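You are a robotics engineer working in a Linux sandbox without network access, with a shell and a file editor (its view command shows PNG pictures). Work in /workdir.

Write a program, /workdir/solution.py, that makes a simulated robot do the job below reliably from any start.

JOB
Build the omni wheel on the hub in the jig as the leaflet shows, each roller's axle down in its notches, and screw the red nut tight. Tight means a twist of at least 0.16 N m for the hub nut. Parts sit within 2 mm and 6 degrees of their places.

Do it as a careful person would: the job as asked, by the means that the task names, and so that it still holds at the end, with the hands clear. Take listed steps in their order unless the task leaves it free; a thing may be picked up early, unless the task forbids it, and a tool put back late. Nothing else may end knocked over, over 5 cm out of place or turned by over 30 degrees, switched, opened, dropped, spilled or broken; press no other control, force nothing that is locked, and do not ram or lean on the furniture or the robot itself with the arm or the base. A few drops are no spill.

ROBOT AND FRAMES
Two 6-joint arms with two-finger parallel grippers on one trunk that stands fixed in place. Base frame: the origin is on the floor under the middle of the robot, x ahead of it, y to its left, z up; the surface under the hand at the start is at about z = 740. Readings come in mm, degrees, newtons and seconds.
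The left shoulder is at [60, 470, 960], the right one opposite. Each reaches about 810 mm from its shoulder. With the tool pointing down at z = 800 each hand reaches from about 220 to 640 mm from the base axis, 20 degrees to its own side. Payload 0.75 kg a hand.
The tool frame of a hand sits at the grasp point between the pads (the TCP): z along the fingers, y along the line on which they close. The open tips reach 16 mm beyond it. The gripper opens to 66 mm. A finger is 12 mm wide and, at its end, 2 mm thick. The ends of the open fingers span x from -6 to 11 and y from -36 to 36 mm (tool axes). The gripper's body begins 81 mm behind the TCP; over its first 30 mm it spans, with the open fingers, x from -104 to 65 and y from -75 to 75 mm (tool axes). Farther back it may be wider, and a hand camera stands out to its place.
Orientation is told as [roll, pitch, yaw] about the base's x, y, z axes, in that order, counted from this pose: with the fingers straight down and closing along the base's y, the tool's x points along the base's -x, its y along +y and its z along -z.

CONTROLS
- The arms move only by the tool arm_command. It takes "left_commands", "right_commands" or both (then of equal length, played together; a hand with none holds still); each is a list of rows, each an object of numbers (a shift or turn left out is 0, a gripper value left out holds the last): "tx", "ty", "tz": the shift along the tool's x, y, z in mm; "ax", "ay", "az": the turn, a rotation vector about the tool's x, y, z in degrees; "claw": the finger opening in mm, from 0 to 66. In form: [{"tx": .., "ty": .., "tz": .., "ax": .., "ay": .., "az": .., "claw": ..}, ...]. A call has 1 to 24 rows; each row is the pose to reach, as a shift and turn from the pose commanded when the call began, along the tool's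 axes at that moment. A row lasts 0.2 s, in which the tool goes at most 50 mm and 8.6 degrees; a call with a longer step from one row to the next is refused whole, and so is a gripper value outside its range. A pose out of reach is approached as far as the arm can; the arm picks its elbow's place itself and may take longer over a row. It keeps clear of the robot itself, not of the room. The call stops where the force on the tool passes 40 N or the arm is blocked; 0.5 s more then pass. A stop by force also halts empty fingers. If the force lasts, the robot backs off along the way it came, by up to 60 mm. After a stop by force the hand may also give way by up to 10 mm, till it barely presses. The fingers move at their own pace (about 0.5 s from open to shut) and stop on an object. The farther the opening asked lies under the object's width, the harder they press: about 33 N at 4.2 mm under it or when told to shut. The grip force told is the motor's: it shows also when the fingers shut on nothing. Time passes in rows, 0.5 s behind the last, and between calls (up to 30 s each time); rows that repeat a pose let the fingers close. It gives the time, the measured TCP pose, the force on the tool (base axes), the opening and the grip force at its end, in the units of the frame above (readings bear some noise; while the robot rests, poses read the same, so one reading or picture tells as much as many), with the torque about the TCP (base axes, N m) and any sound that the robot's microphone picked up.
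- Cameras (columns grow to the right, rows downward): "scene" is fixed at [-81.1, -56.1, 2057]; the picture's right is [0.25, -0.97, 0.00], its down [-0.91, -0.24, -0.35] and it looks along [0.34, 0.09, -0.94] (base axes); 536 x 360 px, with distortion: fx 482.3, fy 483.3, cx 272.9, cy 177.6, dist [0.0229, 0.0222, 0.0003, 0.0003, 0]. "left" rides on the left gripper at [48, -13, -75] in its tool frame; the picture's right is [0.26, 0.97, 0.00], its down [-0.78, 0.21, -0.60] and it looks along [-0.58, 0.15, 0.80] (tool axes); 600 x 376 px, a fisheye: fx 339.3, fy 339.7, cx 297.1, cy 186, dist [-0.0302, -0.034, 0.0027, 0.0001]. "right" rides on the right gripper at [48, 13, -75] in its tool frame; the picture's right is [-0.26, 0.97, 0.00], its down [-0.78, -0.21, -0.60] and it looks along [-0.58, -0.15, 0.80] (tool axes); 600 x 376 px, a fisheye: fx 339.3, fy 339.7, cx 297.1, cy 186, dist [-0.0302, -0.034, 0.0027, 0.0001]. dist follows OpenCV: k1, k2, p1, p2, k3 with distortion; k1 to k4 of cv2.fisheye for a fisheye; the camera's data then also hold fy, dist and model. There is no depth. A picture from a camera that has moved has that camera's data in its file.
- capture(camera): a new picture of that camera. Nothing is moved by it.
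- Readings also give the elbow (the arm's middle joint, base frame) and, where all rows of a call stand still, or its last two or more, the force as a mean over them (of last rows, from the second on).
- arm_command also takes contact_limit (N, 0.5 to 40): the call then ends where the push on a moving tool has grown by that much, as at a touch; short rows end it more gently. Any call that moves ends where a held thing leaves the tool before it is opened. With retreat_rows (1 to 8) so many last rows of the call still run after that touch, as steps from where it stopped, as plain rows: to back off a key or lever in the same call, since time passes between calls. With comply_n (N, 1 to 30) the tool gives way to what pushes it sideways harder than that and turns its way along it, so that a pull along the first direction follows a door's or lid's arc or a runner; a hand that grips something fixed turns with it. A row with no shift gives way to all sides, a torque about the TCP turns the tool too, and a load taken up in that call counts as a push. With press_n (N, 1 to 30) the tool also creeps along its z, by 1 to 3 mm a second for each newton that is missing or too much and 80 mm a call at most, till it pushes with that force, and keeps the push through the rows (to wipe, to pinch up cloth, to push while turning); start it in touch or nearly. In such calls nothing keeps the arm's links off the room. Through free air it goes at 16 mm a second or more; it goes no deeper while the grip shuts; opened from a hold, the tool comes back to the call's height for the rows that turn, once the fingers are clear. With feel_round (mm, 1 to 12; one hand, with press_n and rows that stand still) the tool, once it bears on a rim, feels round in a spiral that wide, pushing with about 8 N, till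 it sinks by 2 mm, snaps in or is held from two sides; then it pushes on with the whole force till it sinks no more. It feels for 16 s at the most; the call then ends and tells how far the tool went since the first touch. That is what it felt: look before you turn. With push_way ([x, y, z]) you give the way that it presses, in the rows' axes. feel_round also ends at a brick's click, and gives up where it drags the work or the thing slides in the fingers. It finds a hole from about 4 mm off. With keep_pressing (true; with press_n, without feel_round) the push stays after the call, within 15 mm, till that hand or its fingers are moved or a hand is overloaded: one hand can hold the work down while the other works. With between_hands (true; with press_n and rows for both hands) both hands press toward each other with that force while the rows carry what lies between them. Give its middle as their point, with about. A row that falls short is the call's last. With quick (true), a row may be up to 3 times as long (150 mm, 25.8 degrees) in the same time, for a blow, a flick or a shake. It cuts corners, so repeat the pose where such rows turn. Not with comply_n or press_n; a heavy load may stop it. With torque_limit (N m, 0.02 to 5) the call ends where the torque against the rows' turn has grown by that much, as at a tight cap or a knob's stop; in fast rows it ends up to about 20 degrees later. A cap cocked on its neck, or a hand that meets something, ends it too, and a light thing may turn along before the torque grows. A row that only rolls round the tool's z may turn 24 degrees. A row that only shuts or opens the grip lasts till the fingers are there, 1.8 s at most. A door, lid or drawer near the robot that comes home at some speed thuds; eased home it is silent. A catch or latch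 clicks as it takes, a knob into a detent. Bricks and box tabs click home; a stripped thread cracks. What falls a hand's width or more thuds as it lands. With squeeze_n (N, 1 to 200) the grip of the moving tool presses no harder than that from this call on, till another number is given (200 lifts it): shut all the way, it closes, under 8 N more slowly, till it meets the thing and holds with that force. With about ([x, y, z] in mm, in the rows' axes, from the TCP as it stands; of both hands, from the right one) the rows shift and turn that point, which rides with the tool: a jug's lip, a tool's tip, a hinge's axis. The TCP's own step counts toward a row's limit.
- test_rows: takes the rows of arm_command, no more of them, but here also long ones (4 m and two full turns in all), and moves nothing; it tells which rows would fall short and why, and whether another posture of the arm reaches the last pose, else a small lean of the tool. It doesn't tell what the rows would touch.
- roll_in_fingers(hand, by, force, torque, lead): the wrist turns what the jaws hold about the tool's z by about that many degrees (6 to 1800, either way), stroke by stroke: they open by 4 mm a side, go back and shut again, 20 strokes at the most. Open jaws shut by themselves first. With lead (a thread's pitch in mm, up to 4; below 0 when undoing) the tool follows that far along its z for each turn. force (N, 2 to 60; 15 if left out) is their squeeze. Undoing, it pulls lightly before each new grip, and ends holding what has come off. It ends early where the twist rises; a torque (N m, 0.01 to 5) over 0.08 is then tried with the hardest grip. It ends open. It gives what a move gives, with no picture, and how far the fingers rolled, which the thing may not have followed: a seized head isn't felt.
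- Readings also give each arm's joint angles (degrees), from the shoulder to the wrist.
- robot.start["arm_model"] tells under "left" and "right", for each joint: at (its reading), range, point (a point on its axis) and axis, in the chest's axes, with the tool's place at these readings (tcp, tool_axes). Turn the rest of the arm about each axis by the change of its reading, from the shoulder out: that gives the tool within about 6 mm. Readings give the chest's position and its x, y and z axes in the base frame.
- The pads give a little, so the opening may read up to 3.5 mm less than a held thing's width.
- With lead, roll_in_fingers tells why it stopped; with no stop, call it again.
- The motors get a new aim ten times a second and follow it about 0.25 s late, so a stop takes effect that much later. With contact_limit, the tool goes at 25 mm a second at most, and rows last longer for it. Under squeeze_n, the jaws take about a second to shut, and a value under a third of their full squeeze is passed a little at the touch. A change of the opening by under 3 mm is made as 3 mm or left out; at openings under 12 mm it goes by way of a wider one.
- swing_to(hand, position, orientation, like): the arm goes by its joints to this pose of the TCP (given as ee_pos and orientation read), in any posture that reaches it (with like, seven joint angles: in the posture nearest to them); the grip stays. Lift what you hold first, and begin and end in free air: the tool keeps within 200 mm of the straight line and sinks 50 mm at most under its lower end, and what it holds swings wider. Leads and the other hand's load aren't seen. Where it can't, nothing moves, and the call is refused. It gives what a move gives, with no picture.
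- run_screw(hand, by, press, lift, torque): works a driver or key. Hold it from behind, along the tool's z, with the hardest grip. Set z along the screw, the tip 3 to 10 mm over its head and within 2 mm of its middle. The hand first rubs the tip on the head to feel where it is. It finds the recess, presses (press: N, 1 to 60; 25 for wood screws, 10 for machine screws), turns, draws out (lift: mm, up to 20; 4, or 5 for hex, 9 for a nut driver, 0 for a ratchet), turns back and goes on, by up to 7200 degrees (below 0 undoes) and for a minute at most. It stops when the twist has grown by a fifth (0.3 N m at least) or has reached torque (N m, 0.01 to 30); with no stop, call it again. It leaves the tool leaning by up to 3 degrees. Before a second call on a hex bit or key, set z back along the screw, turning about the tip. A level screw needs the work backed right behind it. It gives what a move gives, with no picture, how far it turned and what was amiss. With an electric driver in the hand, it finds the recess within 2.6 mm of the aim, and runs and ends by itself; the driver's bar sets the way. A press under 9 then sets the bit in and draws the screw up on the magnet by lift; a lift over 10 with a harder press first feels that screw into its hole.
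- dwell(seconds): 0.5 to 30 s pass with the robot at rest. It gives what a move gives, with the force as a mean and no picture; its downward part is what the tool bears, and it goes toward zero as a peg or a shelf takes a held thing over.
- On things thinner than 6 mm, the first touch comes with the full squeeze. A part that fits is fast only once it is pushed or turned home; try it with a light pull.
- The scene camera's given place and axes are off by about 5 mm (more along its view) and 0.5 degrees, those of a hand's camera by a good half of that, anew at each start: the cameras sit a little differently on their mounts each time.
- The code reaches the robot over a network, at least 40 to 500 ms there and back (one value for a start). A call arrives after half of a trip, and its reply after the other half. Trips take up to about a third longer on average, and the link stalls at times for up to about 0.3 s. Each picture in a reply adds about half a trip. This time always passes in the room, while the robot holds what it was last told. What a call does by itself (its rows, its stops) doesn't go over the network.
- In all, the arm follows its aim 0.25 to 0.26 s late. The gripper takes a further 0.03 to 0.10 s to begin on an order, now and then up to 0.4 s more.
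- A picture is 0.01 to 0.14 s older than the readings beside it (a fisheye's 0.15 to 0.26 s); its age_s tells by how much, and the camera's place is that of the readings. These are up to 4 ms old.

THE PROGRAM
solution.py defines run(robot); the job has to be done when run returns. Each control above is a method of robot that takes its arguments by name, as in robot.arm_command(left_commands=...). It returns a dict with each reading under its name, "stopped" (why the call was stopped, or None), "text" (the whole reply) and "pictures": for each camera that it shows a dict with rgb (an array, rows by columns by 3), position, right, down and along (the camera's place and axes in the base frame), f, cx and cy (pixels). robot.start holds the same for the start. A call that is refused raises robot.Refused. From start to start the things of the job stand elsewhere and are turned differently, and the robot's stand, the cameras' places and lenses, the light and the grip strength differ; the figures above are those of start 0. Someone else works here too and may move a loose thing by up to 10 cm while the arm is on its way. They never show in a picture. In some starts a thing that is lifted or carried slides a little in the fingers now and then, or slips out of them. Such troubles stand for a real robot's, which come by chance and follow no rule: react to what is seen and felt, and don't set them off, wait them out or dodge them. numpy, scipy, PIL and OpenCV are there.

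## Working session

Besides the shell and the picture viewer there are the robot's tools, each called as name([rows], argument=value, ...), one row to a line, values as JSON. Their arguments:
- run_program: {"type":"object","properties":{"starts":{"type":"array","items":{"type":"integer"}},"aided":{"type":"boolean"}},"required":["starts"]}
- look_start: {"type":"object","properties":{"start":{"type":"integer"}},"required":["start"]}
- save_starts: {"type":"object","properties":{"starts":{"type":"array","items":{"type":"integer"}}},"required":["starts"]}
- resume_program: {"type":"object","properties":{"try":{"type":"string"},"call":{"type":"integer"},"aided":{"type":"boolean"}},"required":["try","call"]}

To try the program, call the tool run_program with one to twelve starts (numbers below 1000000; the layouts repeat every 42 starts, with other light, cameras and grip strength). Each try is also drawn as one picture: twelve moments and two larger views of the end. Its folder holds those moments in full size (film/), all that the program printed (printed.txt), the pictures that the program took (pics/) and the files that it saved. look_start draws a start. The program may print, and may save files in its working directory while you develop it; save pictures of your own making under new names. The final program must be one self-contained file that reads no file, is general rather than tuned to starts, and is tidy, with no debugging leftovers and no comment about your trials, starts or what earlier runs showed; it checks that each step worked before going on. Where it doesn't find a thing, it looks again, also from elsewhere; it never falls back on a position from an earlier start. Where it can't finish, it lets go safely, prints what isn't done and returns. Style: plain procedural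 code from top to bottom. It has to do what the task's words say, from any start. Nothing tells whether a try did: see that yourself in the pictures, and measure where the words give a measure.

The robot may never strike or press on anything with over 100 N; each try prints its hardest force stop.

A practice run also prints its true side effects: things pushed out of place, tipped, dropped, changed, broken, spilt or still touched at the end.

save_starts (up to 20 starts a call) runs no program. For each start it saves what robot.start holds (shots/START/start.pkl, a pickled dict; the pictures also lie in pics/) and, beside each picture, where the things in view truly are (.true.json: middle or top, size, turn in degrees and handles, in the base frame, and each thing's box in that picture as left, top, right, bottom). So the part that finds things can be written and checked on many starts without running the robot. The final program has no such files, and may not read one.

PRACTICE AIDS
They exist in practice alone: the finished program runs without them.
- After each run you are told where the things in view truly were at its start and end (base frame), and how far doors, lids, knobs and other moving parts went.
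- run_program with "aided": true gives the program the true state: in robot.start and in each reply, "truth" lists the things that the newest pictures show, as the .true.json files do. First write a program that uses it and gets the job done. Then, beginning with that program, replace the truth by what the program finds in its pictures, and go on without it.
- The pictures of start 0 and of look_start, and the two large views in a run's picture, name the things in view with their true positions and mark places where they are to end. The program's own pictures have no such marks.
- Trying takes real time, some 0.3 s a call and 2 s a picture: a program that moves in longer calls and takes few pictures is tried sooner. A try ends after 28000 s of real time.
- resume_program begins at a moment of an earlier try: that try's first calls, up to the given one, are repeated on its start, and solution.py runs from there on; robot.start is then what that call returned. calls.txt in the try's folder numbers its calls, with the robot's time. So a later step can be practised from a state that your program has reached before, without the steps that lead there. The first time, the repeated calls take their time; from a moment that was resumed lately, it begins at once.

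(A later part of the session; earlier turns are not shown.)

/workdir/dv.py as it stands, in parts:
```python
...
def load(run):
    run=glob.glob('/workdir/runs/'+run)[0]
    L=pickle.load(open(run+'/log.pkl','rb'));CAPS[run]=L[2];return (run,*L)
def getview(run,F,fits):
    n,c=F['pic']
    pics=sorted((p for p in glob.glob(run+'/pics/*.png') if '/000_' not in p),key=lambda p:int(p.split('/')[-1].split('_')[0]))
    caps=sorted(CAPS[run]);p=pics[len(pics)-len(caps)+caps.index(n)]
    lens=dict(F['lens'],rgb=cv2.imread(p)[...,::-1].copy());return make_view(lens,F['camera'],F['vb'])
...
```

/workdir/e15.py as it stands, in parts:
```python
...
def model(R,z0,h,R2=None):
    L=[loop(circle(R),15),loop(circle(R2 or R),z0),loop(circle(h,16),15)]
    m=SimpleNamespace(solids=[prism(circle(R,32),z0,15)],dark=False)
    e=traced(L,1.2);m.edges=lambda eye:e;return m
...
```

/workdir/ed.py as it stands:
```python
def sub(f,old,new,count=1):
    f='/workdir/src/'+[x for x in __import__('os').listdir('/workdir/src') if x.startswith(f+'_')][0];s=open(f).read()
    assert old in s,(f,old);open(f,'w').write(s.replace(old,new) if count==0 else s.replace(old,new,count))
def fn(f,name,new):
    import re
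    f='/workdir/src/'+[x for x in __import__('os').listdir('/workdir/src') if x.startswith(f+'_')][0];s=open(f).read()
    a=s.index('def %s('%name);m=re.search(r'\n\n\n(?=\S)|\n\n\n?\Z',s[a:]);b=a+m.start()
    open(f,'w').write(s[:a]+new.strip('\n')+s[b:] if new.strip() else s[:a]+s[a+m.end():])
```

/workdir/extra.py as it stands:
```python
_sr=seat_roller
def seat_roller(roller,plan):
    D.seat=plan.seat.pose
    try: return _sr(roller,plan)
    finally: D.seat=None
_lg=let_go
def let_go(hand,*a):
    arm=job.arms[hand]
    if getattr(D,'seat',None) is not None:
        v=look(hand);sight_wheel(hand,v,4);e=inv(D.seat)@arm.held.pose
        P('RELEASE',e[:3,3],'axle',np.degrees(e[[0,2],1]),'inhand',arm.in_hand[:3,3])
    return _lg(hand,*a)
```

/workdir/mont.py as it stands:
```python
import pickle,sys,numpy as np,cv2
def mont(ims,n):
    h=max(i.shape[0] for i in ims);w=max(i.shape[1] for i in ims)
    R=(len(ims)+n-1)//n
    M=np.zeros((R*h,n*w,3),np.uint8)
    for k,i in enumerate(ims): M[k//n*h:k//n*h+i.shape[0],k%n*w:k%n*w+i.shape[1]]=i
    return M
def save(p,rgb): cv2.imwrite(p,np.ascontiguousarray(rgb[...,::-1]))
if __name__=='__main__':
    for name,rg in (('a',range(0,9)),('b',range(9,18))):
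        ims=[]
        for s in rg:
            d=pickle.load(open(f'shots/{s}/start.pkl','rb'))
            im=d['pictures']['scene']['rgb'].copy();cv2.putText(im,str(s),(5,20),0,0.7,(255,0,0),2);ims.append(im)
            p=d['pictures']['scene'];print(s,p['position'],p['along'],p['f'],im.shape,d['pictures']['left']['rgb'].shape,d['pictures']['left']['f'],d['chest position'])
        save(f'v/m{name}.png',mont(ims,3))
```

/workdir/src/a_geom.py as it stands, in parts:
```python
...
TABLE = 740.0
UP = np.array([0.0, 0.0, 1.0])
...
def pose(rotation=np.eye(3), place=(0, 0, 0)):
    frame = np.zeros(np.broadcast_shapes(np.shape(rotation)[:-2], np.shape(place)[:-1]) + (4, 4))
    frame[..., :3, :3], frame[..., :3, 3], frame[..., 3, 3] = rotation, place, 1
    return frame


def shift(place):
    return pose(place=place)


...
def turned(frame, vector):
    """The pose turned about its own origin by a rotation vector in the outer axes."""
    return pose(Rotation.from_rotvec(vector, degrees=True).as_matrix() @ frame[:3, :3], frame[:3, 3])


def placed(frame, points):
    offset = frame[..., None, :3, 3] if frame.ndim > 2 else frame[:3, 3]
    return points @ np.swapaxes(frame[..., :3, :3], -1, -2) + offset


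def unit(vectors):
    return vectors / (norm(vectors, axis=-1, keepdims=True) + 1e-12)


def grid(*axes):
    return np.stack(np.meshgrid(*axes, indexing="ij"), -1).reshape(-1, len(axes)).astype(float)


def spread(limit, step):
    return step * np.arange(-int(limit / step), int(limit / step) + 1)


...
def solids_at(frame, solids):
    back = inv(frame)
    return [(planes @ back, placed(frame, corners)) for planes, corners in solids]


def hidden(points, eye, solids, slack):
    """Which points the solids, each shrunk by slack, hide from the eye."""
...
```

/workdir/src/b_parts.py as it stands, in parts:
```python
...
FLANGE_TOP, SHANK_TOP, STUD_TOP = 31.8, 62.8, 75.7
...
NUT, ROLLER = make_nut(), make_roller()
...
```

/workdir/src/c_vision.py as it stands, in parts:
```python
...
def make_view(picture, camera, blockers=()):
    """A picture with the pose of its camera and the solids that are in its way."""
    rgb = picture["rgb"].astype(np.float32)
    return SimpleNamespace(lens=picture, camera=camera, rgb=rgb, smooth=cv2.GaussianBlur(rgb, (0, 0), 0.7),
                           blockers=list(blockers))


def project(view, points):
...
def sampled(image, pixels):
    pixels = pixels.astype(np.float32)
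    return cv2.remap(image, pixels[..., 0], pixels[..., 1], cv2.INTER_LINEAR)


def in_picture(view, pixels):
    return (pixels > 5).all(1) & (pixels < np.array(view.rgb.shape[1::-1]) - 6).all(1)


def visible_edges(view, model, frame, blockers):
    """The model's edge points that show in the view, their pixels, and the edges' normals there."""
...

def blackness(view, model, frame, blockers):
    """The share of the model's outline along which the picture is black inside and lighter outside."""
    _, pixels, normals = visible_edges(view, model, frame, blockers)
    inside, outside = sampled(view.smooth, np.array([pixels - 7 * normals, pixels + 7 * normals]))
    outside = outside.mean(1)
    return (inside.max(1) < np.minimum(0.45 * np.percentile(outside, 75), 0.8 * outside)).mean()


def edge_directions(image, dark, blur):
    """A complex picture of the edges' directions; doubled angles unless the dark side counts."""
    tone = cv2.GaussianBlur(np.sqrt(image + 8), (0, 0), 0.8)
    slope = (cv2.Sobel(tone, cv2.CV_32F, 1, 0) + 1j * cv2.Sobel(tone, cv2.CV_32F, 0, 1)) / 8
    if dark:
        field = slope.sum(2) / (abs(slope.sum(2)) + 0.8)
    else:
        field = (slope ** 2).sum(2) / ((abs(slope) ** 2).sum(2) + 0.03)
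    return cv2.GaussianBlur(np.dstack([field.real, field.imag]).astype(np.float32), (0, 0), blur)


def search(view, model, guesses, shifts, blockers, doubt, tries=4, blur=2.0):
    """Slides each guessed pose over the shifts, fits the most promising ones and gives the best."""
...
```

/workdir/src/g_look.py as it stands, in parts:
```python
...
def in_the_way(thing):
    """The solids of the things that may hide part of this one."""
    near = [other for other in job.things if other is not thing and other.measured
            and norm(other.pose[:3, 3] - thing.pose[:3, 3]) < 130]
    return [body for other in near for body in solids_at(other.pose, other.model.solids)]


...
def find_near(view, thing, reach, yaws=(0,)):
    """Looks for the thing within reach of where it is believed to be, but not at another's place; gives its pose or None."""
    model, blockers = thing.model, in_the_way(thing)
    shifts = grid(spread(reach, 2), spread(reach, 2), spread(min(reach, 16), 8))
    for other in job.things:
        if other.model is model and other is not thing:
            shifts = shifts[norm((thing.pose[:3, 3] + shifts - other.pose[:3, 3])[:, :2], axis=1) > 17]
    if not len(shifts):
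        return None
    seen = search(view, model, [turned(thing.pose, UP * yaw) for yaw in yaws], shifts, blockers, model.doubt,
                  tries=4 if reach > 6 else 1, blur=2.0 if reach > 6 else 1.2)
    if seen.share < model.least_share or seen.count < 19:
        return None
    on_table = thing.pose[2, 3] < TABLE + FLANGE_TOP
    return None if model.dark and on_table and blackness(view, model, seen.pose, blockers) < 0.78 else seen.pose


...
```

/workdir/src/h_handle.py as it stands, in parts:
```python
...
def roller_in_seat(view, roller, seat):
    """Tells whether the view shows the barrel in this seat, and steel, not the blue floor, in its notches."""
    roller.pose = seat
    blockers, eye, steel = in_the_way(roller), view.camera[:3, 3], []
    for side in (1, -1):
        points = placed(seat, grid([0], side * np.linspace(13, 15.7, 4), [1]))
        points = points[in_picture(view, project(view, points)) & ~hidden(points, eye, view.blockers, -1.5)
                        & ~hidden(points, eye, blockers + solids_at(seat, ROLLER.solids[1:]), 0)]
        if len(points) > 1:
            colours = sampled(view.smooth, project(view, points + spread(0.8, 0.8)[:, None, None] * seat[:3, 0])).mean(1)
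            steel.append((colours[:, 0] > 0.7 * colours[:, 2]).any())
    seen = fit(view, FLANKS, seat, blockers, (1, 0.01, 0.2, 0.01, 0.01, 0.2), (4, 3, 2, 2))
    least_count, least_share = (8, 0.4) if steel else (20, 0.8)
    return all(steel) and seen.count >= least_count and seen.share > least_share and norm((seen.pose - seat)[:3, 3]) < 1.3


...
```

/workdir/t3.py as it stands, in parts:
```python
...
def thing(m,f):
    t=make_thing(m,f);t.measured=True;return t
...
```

View /workdir/v/a.png

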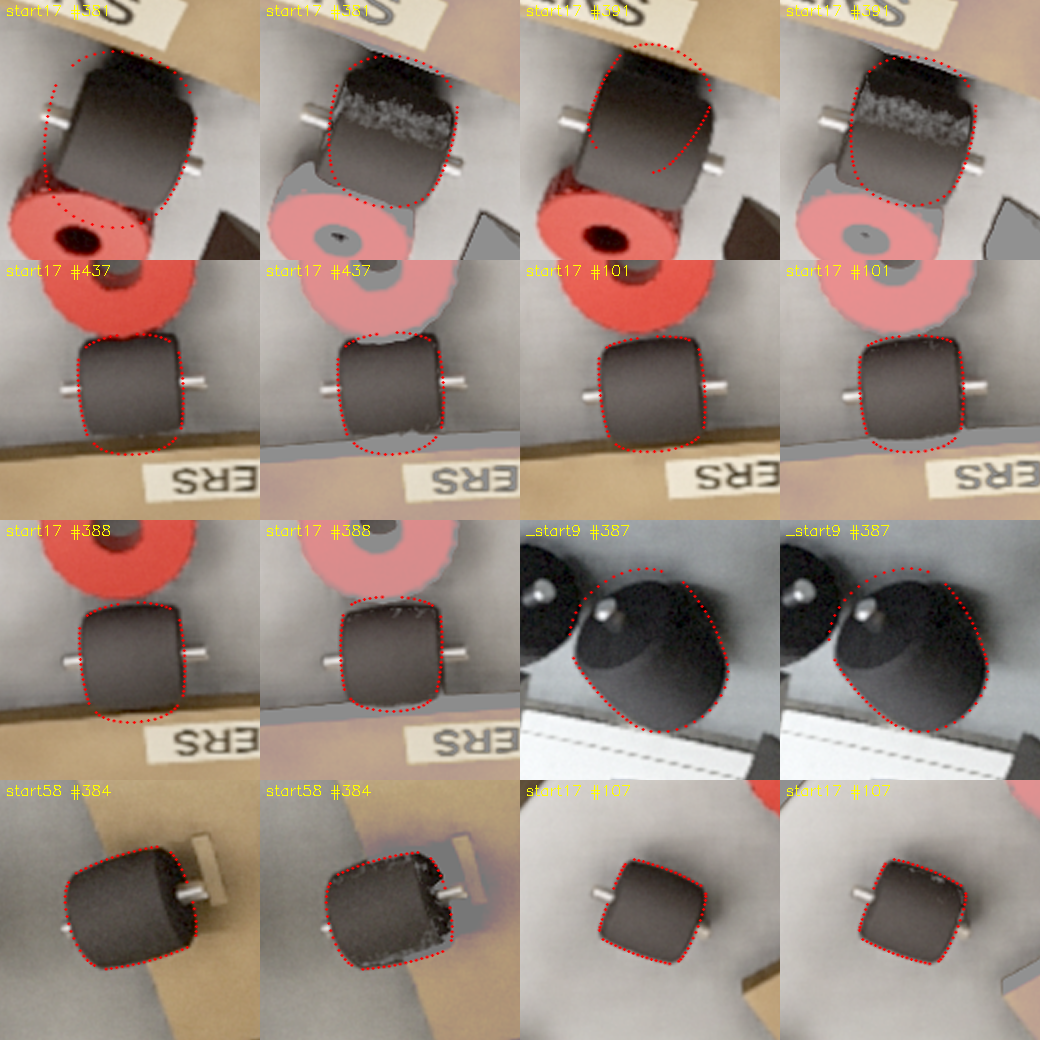

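```bash
cd /workdir && cat > /tmp/p4.py <<'EOF'
exec(open('/workdir/ed.py').read())
s=open('src/c_vision.py').read()
a=s.index('def blackness');b=s.index('def edge_directions')
s=s[:a]+s[b:]
s=s.rstrip('\n')+'''


def blackness(view, frame, blockers):
    """The share of a roller's outline along which the picture is black inside and lighter outside."""
    _, pixels, normals = visible_edges(view, ROLLER, frame, blockers)
    inside, outside = sampled(view.smooth, np.array([pixels - 7 * normals, pixels + 7 * normals]))
    outside = outside.mean(1)
    return (inside.max(1) < np.minimum(0.45 * np.percentile(outside, 75), 0.8 * outside)).mean()


def in_sight(view, points, blockers):
    eye = view.camera[:3, 3]
    return points[in_picture(view, project(view, points)) & ~hidden(points, eye, view.blockers, -1.5) & ~hidden(points, eye, blockers, 0)]


def axle_contrast(view, frame, blockers):
    """How clearly, from 0 to 1, the picture shows the ends of the axle of a roller at frame."""
    points = in_sight(view, placed(frame, grid([0], (-15, -13.5, 13.5, 15), [0])), blockers + solids_at(frame, ROLLER.solids[1:]))
    if not len(points):
        return 0.5
    across = unit(np.cross(frame[:3, 1], view.camera[:3, 3] - frame[:3, 3]))
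    light = sampled(view.smooth, project(view, points[:, None] + spread(3, 0.25)[:, None] * across)).mean(2)
    ridge = abs(light[:, 3:-3] - (light[:, :-6] + light[:, 6:]) / 2).max(1)
    return np.mean(np.minimum(ridge / (0.12 * light.max(1) + 5), 1))


def bleached(view):
    """The view with all that has a colour made light, so that only black stands out."""
    colour = ((np.ptp(view.smooth, axis=2) / (view.smooth.max(2) + 15) - 0.22) / 0.1).clip(0, 1)[..., None]
    light = 0.6 * np.percentile(view.smooth.mean(2), 80)
    return make_view({**view.lens, "rgb": view.rgb + colour * (light - view.rgb).clip(0)}, view.camera, view.blockers)


def confirm_roller(view, first, height, blockers):
    """The best fit of a roller near a first one; its outline is nearly square, and dark neighbours blur it."""
    def merit(seen):
        return seen.share + 0.4 * axle_contrast(view, seen.pose, blockers) - 0.008 * abs(seen.pose[2, 3] - height)

    fits, sight = [first], first.pose[:3, 3] - view.camera[:3, 3]
    for picture in (view, bleached(view)) if merit(first) < 1.2 else ():
        for yaw, rise in grid((0, 90), (-8, 0, 8)):
            start = shift(sight * (height + rise - first.pose[2, 3]) / sight[2]) @ first.pose
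            fits.append(search(picture, ROLLER, [turned(start, UP * (yaw + more)) for more in spread(30, 10)],
                               grid(spread(5, 1), spread(5, 1), [0]), blockers, ROLLER.doubt, tries=1, blur=1.0))
    return max((seen for seen in fits if seen.count > 18 and blackness(view, seen.pose, blockers) > 0.78), key=merit,
               default=SimpleNamespace(pose=first.pose, count=0, share=0.0))


'''
open('src/c_vision.py','w').write(s)
sub('g','''    if seen.share < model.least_share or seen.count < 19:
        return None
    on_table = thing.pose[2, 3] < TABLE + FLANGE_TOP
    return None if model.dark and on_table and blackness(view, model, seen.pose, blockers) < 0.78 else seen.pose
''','''    if model is ROLLER and seen.count and thing.pose[2, 3] < TABLE + FLANGE_TOP:
        seen = confirm_roller(view, seen, thing.pose[2, 3], blockers)
    return seen.pose if seen.share > model.least_share and seen.count > 18 else None
''')
sub('h','''    blockers, eye, steel = in_the_way(roller), view.camera[:3, 3], []
    for side in (1, -1):
        points = placed(seat, grid([0], side * np.linspace(13, 15.7, 4), [1]))
        points = points[in_picture(view, project(view, points)) & ~hidden(points, eye, view.blockers, -1.5)
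                        & ~hidden(points, eye, blockers + solids_at(seat, ROLLER.solids[1:]), 0)]
''','''    blockers, steel = in_the_way(roller), []
    for side in (1, -1):
        points = placed(seat, grid([0], side * np.linspace(13, 15.7, 4), [1]))
        points = in_sight(view, points, blockers + solids_at(seat, ROLLER.solids[1:]))
''')
EOF
python3 /tmp/p4.py; cat > e27.py <<'EOF'
from dv import *
rows=[]
for r in sorted(glob.glob('runs/02[2-5]*')):
    if not glob.glob(r+'/log.pkl'): continue
    run,fits,moves,truth=load(r[5:])
    try: hub=[t for n in sorted(truth) if truth[n] for t in truth[n] if t['name']=='wheel hub'][0]['centre'];off=np.array(hub[:2])-[F for F in fits if F['model']=='hub'][0]['guess'][:2,3]
    except: continue
    for F in fits:
        if F['doubt'][0]!=15 or F['model']!='roller' or F['guess'][2,3]>765 or F['count']<10: continue
        T=[t for t in truth[F['pic'][0]] or [] if t['name']=='rubber roller' and t['centre'][2]<770]
        c=np.array([t['centre'][:2] for t in T]).reshape(-1,2)
        D=norm(c-F['pose'][:2,3]-off,axis=1);d=D.min() if len(c) else 999
        v=getview(run,F,fits);B=F['blockers']
        ye=lambda p:(np.degrees(np.arctan2(p[1,0],p[0,0]))-T[D.argmin()]['yaw']+90)%180-90 if d<22 else 0
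        s=confirm_roller(v,SimpleNamespace(**F),F['guess'][2,3],B)
        rows.append((run[-11:],F['pic'][0],d,F['share'],F['pose'][2,3]-F['guess'][2,3],ye(F['pose']),axle_contrast(v,F['pose'],B),axle_contrast(v,turned(F['pose'],UP*90),B),s.share,s.pose[2,3]-F['guess'][2,3],ye(s.pose),axle_contrast(v,s.pose,B)))
A=np.array([r[2:] for r in rows]);g=(A[:,0]<22)&(A[:,1]>.9)
print(g.sum());print(np.percentile(A[g],[0,2,10,50,90,98,100],axis=0))
for r in rows:
    if (r[2]<22 and (min(r[3],r[8])<.8 or max(abs(r[5]),abs(r[10]))>12)) or (r[2]>=22 and r[8]>.6): print(r[:2],np.array(r[2:]))
EOF
time python3 e27.py
```

```text
319
[[  0.16   0.91 -21.16  -3.31   0.12   0.02   0.    -8.87  -3.31   0.5 ]
 [  0.44   0.91  -4.66  -2.44   0.74   0.05   0.91  -4.24  -2.44   0.77]
 [  0.94   0.94  -1.98  -1.36   0.91   0.07   0.94  -1.85  -1.36   0.91]
 [  2.64   1.    -0.11   0.44   1.     0.12   1.    -0.09   0.43   1.  ]
 [  6.05   1.     1.19   2.19   1.     0.29   1.     1.19   2.16   1.  ]
 [ 13.75   1.     4.98   3.02   1.     0.5    1.     4.98   3.01   1.  ]
 [ 18.15   1.     9.65  83.5    1.     1.     1.     9.65   3.7    1.  ]]
('/022_start1', 171) [  5.25   0.72   1.69 -54.14   0.21   0.23   0.79  -0.24   1.4    0.5 ]
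('/022_start1', 448) [  9.7    0.42  14.16 -48.83   0.3    0.16   1.    -1.03  -1.03   1.  ]
('/022_start3', 73) [ 4.69  0.77 -2.27 -0.16  1.    0.3   0.79 -2.2  -0.29  1.  ]
('/022_start9', 274) [ 10.63   1.   -21.16  83.5    0.12   1.     1.     0.67   0.95   1.  ]
('/022_start9', 642) [ 9.24  0.75  3.1  -5.43  0.83  0.15  0.8  -2.4   0.84  1.  ]
('/022_start9', 644) [ 2.91  0.78 -5.7   5.52  1.    0.28  0.89 -6.24  5.51  1.  ]
('/022_start9', 646) [ 2.6   0.78 -1.59  3.75  1.    0.45  0.83 -1.65  5.76  1.  ]
('/024_start9', 249) [8.84 0.94 9.65 1.8  1.   0.5  0.   9.65 1.8  1.  ]
('/024_start9', 445) [610.49   0.65 -13.51   0.     0.43   0.05   0.86 -13.34   0.     0.05]
('/024_start9', 451) [ 3.22  0.77 -2.34  1.67  1.    0.15  0.88 -1.3   1.94  1.  ]
('/024_start9', 457) [ 9.26  0.78  3.35 -1.65  0.92  0.13  0.83 -1.65  1.7   1.  ]
('/024_start9', 459) [ 8.65  0.73 -2.49 -2.72  1.    0.24  0.86 -5.75  4.37  1.  ]
('/024_start9', 465) [ 2.52  0.8  -2.46  1.87  1.    0.26  0.83 -2.1   1.53  1.  ]
('/024_start9', 467) [ 9.17  0.67  3.12 -0.97  1.    0.31  0.86 -0.32  3.22  1.  ]
('/024_start9', 473) [ 2.68  0.8  -2.37  2.13  1.    0.27  0.8  -1.86  1.86  1.  ]
('/024_start9', 475) [ 5.71  0.64  1.18 -7.49  0.75  0.38  0.91  0.1  -2.39  1.  ]
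('/024_start9', 487) [ 3.19  0.73 -2.51  1.76  1.    0.1   0.86 -1.43  1.3   1.  ]
('025_start17', 99) [10.27  0.67  5.83  2.71  0.77  0.16  0.78 -6.57  2.32  1.  ]
('025_start17', 101) [  5.18   0.71   0.06 -88.63   0.17   1.     0.92  -1.45   4.91   1.  ]
('025_start17', 107) [  3.28   0.79  -0.69 -87.16   0.39   1.     0.75   1.39   3.77   1.  ]
('025_start17', 381) [ 14.26   0.52  16.54 -79.41   0.16   0.56   0.55   1.28 -75.94   0.23]
('025_start17', 388) [  2.37   0.66  -2.15 -89.98   0.17   1.     0.95  -2.62   2.81   1.  ]
('025_start17', 391) [ 15.02   0.55 -17.22  84.9    0.35   0.22   0.52  -6.24  -3.63   0.3 ]
('025_start17', 398) [ 4.56  0.66  8.69  1.18  0.87  0.34  0.85 -2.95  2.46  1.  ]
('025_start17', 400) [ 7.42  0.64  5.23  1.77  0.7   0.21  0.8  -7.15  1.34  1.  ]
('025_start17', 402) [ 8.01  0.61 -0.74  2.64  0.77  0.5   0.68  0.95  2.6   0.77]
('025_start17', 419) [  8.43   0.64  18.58   1.97   0.55   0.19   0.63  -2.1  -89.85   0.51]
('025_start17', 437) [  2.55   0.6   -2.54  89.7    0.34   1.     0.61  -2.31 -89.98   0.34]
('/025_start9', 21) [ 2.62  0.77 -1.75  2.53  1.    0.24  0.77 -1.75  2.53  1.  ]
('/025_start9', 387) [11.35  0.62 -1.24 -5.95  0.95  0.43  0.62 -1.24 -5.95  0.95]
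real	1m8.512s
user	1m5.199s
sys	0m3.426s
```

```bash
cd /workdir && cat > e28.py <<'EOF'
from dv import *
for r,k in (('025_start17',437),('025_start17',419),('025_start17',402),('025_start17',381),('024_start9',249)):
    run,fits,moves,truth=load(r);F=[F for F in fits if F['pic'][0]==k and F['model']=='roller'][-1]
    view=getview(run,F,fits);B=F['blockers'];first=SimpleNamespace(**F);height=F['guess'][2,3];print(r,k,F['count'])
    sight = first.pose[:3, 3] - view.camera[:3, 3]
    for picture in (view, bleached(view)):
        for yaw, rise in grid((0, 90), (-8, 0, 8)):
            start = shift(sight * (height + rise - first.pose[2, 3]) / sight[2]) @ first.pose
            s=search(picture, ROLLER, [turned(start, UP * (yaw + more)) for more in spread(30, 10)],grid(spread(5, 1), spread(5, 1), [0]), B, ROLLER.doubt, tries=1, blur=1.0)
            print('  ',yaw,rise,np.array([s.count,s.share,s.pose[2,3]-height,np.degrees(np.arctan2(s.pose[1,0],s.pose[0,0]))%180,axle_contrast(view,s.pose,B),blackness(view,s.pose,B),blackness(picture,s.pose,B)]))
EOF
python3 e28.py
```

```text
025_start17 437 37
   0.0 -8.0 [37.    0.6  -2.45 79.17  0.35  0.85  0.85]
   0.0 0.0 [36.    0.58 -2.57 78.71  0.34  0.85  0.85]
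   0.0 8.0 [38.    0.61 -2.31 79.02  0.34  0.85  0.85]
   90.0 -8.0 [ 39.     0.61  -0.49 170.41   1.     0.5    0.5 ]
   90.0 0.0 [ 40.     0.62  -0.07 170.45   1.     0.53   0.53]
   90.0 8.0 [ 48.     0.77  -3.42 171.88   1.     0.45   0.45]
   0.0 -8.0 [33.    0.53 -3.84 77.56  0.09  0.76  0.94]
   0.0 0.0 [36.    0.58 -1.94 78.89  0.34  0.81  0.84]
   0.0 8.0 [36.    0.58 -1.97 78.72  0.33  0.81  0.84]
   90.0 -8.0 [ 50.     0.81  -2.12 171.45   1.     0.47   0.94]
   90.0 0.0 [ 50.     0.81  -1.85 171.31   1.     0.47   0.94]
   90.0 8.0 [ 50.     0.81  -1.77 171.32   1.     0.48   0.94]
025_start17 419 41
   0.0 -8.0 [ 44.     0.69   1.37 169.93   1.     0.66   0.66]
   0.0 0.0 [ 44.     0.69   1.4  170.05   1.     0.66   0.66]
   0.0 8.0 [ 43.     0.69  -2.42 171.36   1.     0.45   0.45]
   90.0 -8.0 [38.    0.61 -2.32 78.95  0.47  0.77  0.77]
   90.0 0.0 [38.    0.61 -2.26 78.87  0.45  0.77  0.77]
   90.0 8.0 [38.    0.61 -2.18 78.89  0.44  0.77  0.77]
   0.0 -8.0 [ 47.     0.73  -0.27 169.95   1.     0.48   0.92]
   0.0 0.0 [ 46.     0.72  -0.13 170.03   1.     0.48   0.92]
   0.0 8.0 [ 44.     0.69  -0.02 170.03   1.     0.48   0.92]
   90.0 -8.0 [38.    0.63 -3.13 78.45  0.13  0.75  0.88]
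   90.0 0.0 [39.    0.63 -2.1  79.15  0.51  0.85  0.79]
   90.0 8.0 [39.    0.63 -2.13 79.08  0.49  0.85  0.79]
025_start17 402 35
   0.0 -8.0 [ 36.     0.63  -0.74 171.76   0.77   0.91   0.91]
   0.0 0.0 [ 35.     0.61  -0.67 171.45   0.77   0.91   0.91]
   0.0 8.0 [ 40.     0.65  11.52 170.53   0.48   0.41   0.41]
   90.0 -8.0 [ 37.     0.67 -14.33  82.55   0.5    0.84   0.84]
   90.0 0.0 [22.    0.39 -1.24 82.31  0.5   0.7   0.7 ]
   90.0 8.0 [25.    0.45  1.38 80.68  0.5   0.48  0.48]
   0.0 -8.0 [ 51.     0.96 -16.88 169.97   1.     0.58   0.75]
   0.0 0.0 [ 39.     0.68   0.95 171.6    0.77   0.86   0.6 ]
   0.0 8.0 [ 32.     0.63   5.59 167.85   0.54   0.59   0.33]
   90.0 -8.0 [ 36.     0.65 -13.83  82.6    0.5    0.91   0.73]
   90.0 0.0 [26.    0.54 -3.59 90.44  0.5   0.58  0.73]
   90.0 8.0 [25.    0.46  3.15 82.38  0.39  0.43  0.3 ]
025_start17 381 33
   0.0 -8.0 [30.    0.47  0.98 92.72  0.22  0.84  0.84]
   0.0 0.0 [31.    0.48  0.92 92.61  0.21  0.84  0.84]
   0.0 8.0 [30.    0.47  7.19 92.38  0.18  0.78  0.78]
   90.0 -8.0 [ 22.     0.35 -11.04 163.72   0.6    0.77   0.77]
   90.0 0.0 [ 30.     0.48  -3.51 161.77   0.22   0.63   0.63]
   90.0 8.0 [ 31.     0.5   19.53 173.4    0.55   0.52   0.52]
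   0.0 -8.0 [34.    0.53  1.26 92.97  0.23  0.84  0.91]
   0.0 0.0 [35.    0.55  1.28 93.06  0.23  0.84  0.91]
   0.0 8.0 [39.    0.61  2.2  91.13  0.19  0.69  0.7 ]
   90.0 -8.0 [ 30.     0.48  -3.79 174.19   0.58   0.69   0.68]
   90.0 0.0 [ 48.     0.77   2.03 168.61   1.     0.42   0.47]
   90.0 8.0 [ 47.     0.76   2.12 168.63   1.     0.42   0.47]
024_start9 249 15
   0.0 -8.0 [ 17.     1.    -2.67 146.65   1.     1.     1.  ]
   0.0 0.0 [ 15.     0.94   4.4  148.27   1.     0.94   0.94]
   0.0 8.0 [ 15.     0.94   9.77 148.28   1.     0.94   0.94]
   90.0 -8.0 [ 18.     0.82 -13.23  47.91   0.5    0.86   0.86]
   90.0 0.0 [17.    0.81 -6.3  48.05  0.5   0.77  0.77]
   90.0 8.0 [15.    0.75  3.38 49.61  0.5   0.84  0.84]
   0.0 -8.0 [ 17.     1.    -2.67 146.65   1.     1.     1.  ]
   0.0 0.0 [ 15.     0.94   4.4  148.27   1.     0.94   0.94]
   0.0 8.0 [ 15.     0.94   9.77 148.28   1.     0.94   0.94]
   90.0 -8.0 [ 18.     0.82 -13.23  47.91   0.5    0.86   0.86]
   90.0 0.0 [17.    0.81 -6.3  48.05  0.5   0.77  0.77]
   90.0 8.0 [15.    0.75  3.38 49.61  0.5   0.84  0.84]
```

```bash
cd /workdir && ls && wc -l src/*.py && cat mk.py && cat ed.py
```

```text
body.py
dv.py
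e1.py
e10.py
e11.py
e12.py
e13.py
e14.py
e15.py
e16.py
e17.py
e18.py
e19.py
e2.py
e20.py
e21.py
e22.py
e23.py
e24.py
e25.py
e26.py
e27.py
e28.py
e3.py
e4.py
e5.py
e6.py
e7.py
e8.py
e9.py
ed.py
errs.pkl
extra.py
extra_base.py
kin.py
lib0.py
mk.py
mont.py
pics
rep.py
runs
shots
solution.py
src
src_015
src_022
start0
stats.py
t1.py
t2.py
t3.py
t4.py
t5.py
t6.py
v
vis0.py
x1.py
x2.py
  144 src/a_geom.py
  170 src/b_parts.py
  173 src/c_vision.py
  117 src/d_survey.py
  203 src/e_motion.py
  131 src/f_plan.py
  250 src/g_look.py
  249 src/h_handle.py
   85 src/i_nut.py
  110 src/j_job.py
   77 src/z_dev.py
 1709 total
# python3 mk.py first last [checkpoint file]  -> development solution.py
import glob,sys,base64,zlib,os
src=''.join(open(f).read() for f in sorted(glob.glob('src/[a-y]_*.py')))
first,last=int(sys.argv[1]),int(sys.argv[2])
ck=base64.b64encode(zlib.compress(open(sys.argv[3],'rb').read())).decode() if len(sys.argv)>3 else ''
pre=[n for n in 'calibrate locate take put_down hover seat_roller rehearse seat_plate survey sweep_table let_go screw_nut start_nut examine inspect_rollers plate_is_down press_plate fetch_from_behind_hub line_up seek_on_wheel search_wheel'.split() if 'def %s('%n in src]
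post=[n for n in 'plan_move glide set_claw check_roller move_straight turn_nut sight_nut'.split() if 'def %s('%n in src]
src+='WRAP_PRE=%r\nWRAP_POST=%r\n'%(pre,post)+open('src/z_dev.py').read()
src+=open('extra.py').read() if os.path.exists('extra.py') else ''
src+='''
def body(robot):
    steps=[lambda:prepare(robot),mount_notched_plate]+[mount_roller]*8+[lambda:(mount_rollers(),mount_star_plate()),lambda:mount_nut(),clear_hands]
    if %r: restore(robot,%r)
    for k in range(%d,%d):
        steps[k]();checkpoint(k+1)
    if 'after' in globals(): after()
def run(robot): dev_run(robot,body)
'''%(bool(ck),ck,first,last)
open('solution.py','w').write(src)
def sub(f,old,new,count=1):
    f='/workdir/src/'+[x for x in __import__('os').listdir('/workdir/src') if x.startswith(f+'_')][0];s=open(f).read()
    assert old in s,(f,old);open(f,'w').write(s.replace(old,new) if count==0 else s.replace(old,new,count))
def fn(f,name,new):
    import re
    f='/workdir/src/'+[x for x in __import__('os').listdir('/workdir/src') if x.startswith(f+'_')][0];s=open(f).read()
    a=s.index('def %s('%name);m=re.search(r'\n\n\n(?=\S)|\n\n\n?\Z',s[a:]);b=a+m.start()
    open(f,'w').write(s[:a]+new.strip('\n')+s[b:] if new.strip() else s[:a]+s[a+m.end():])
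```

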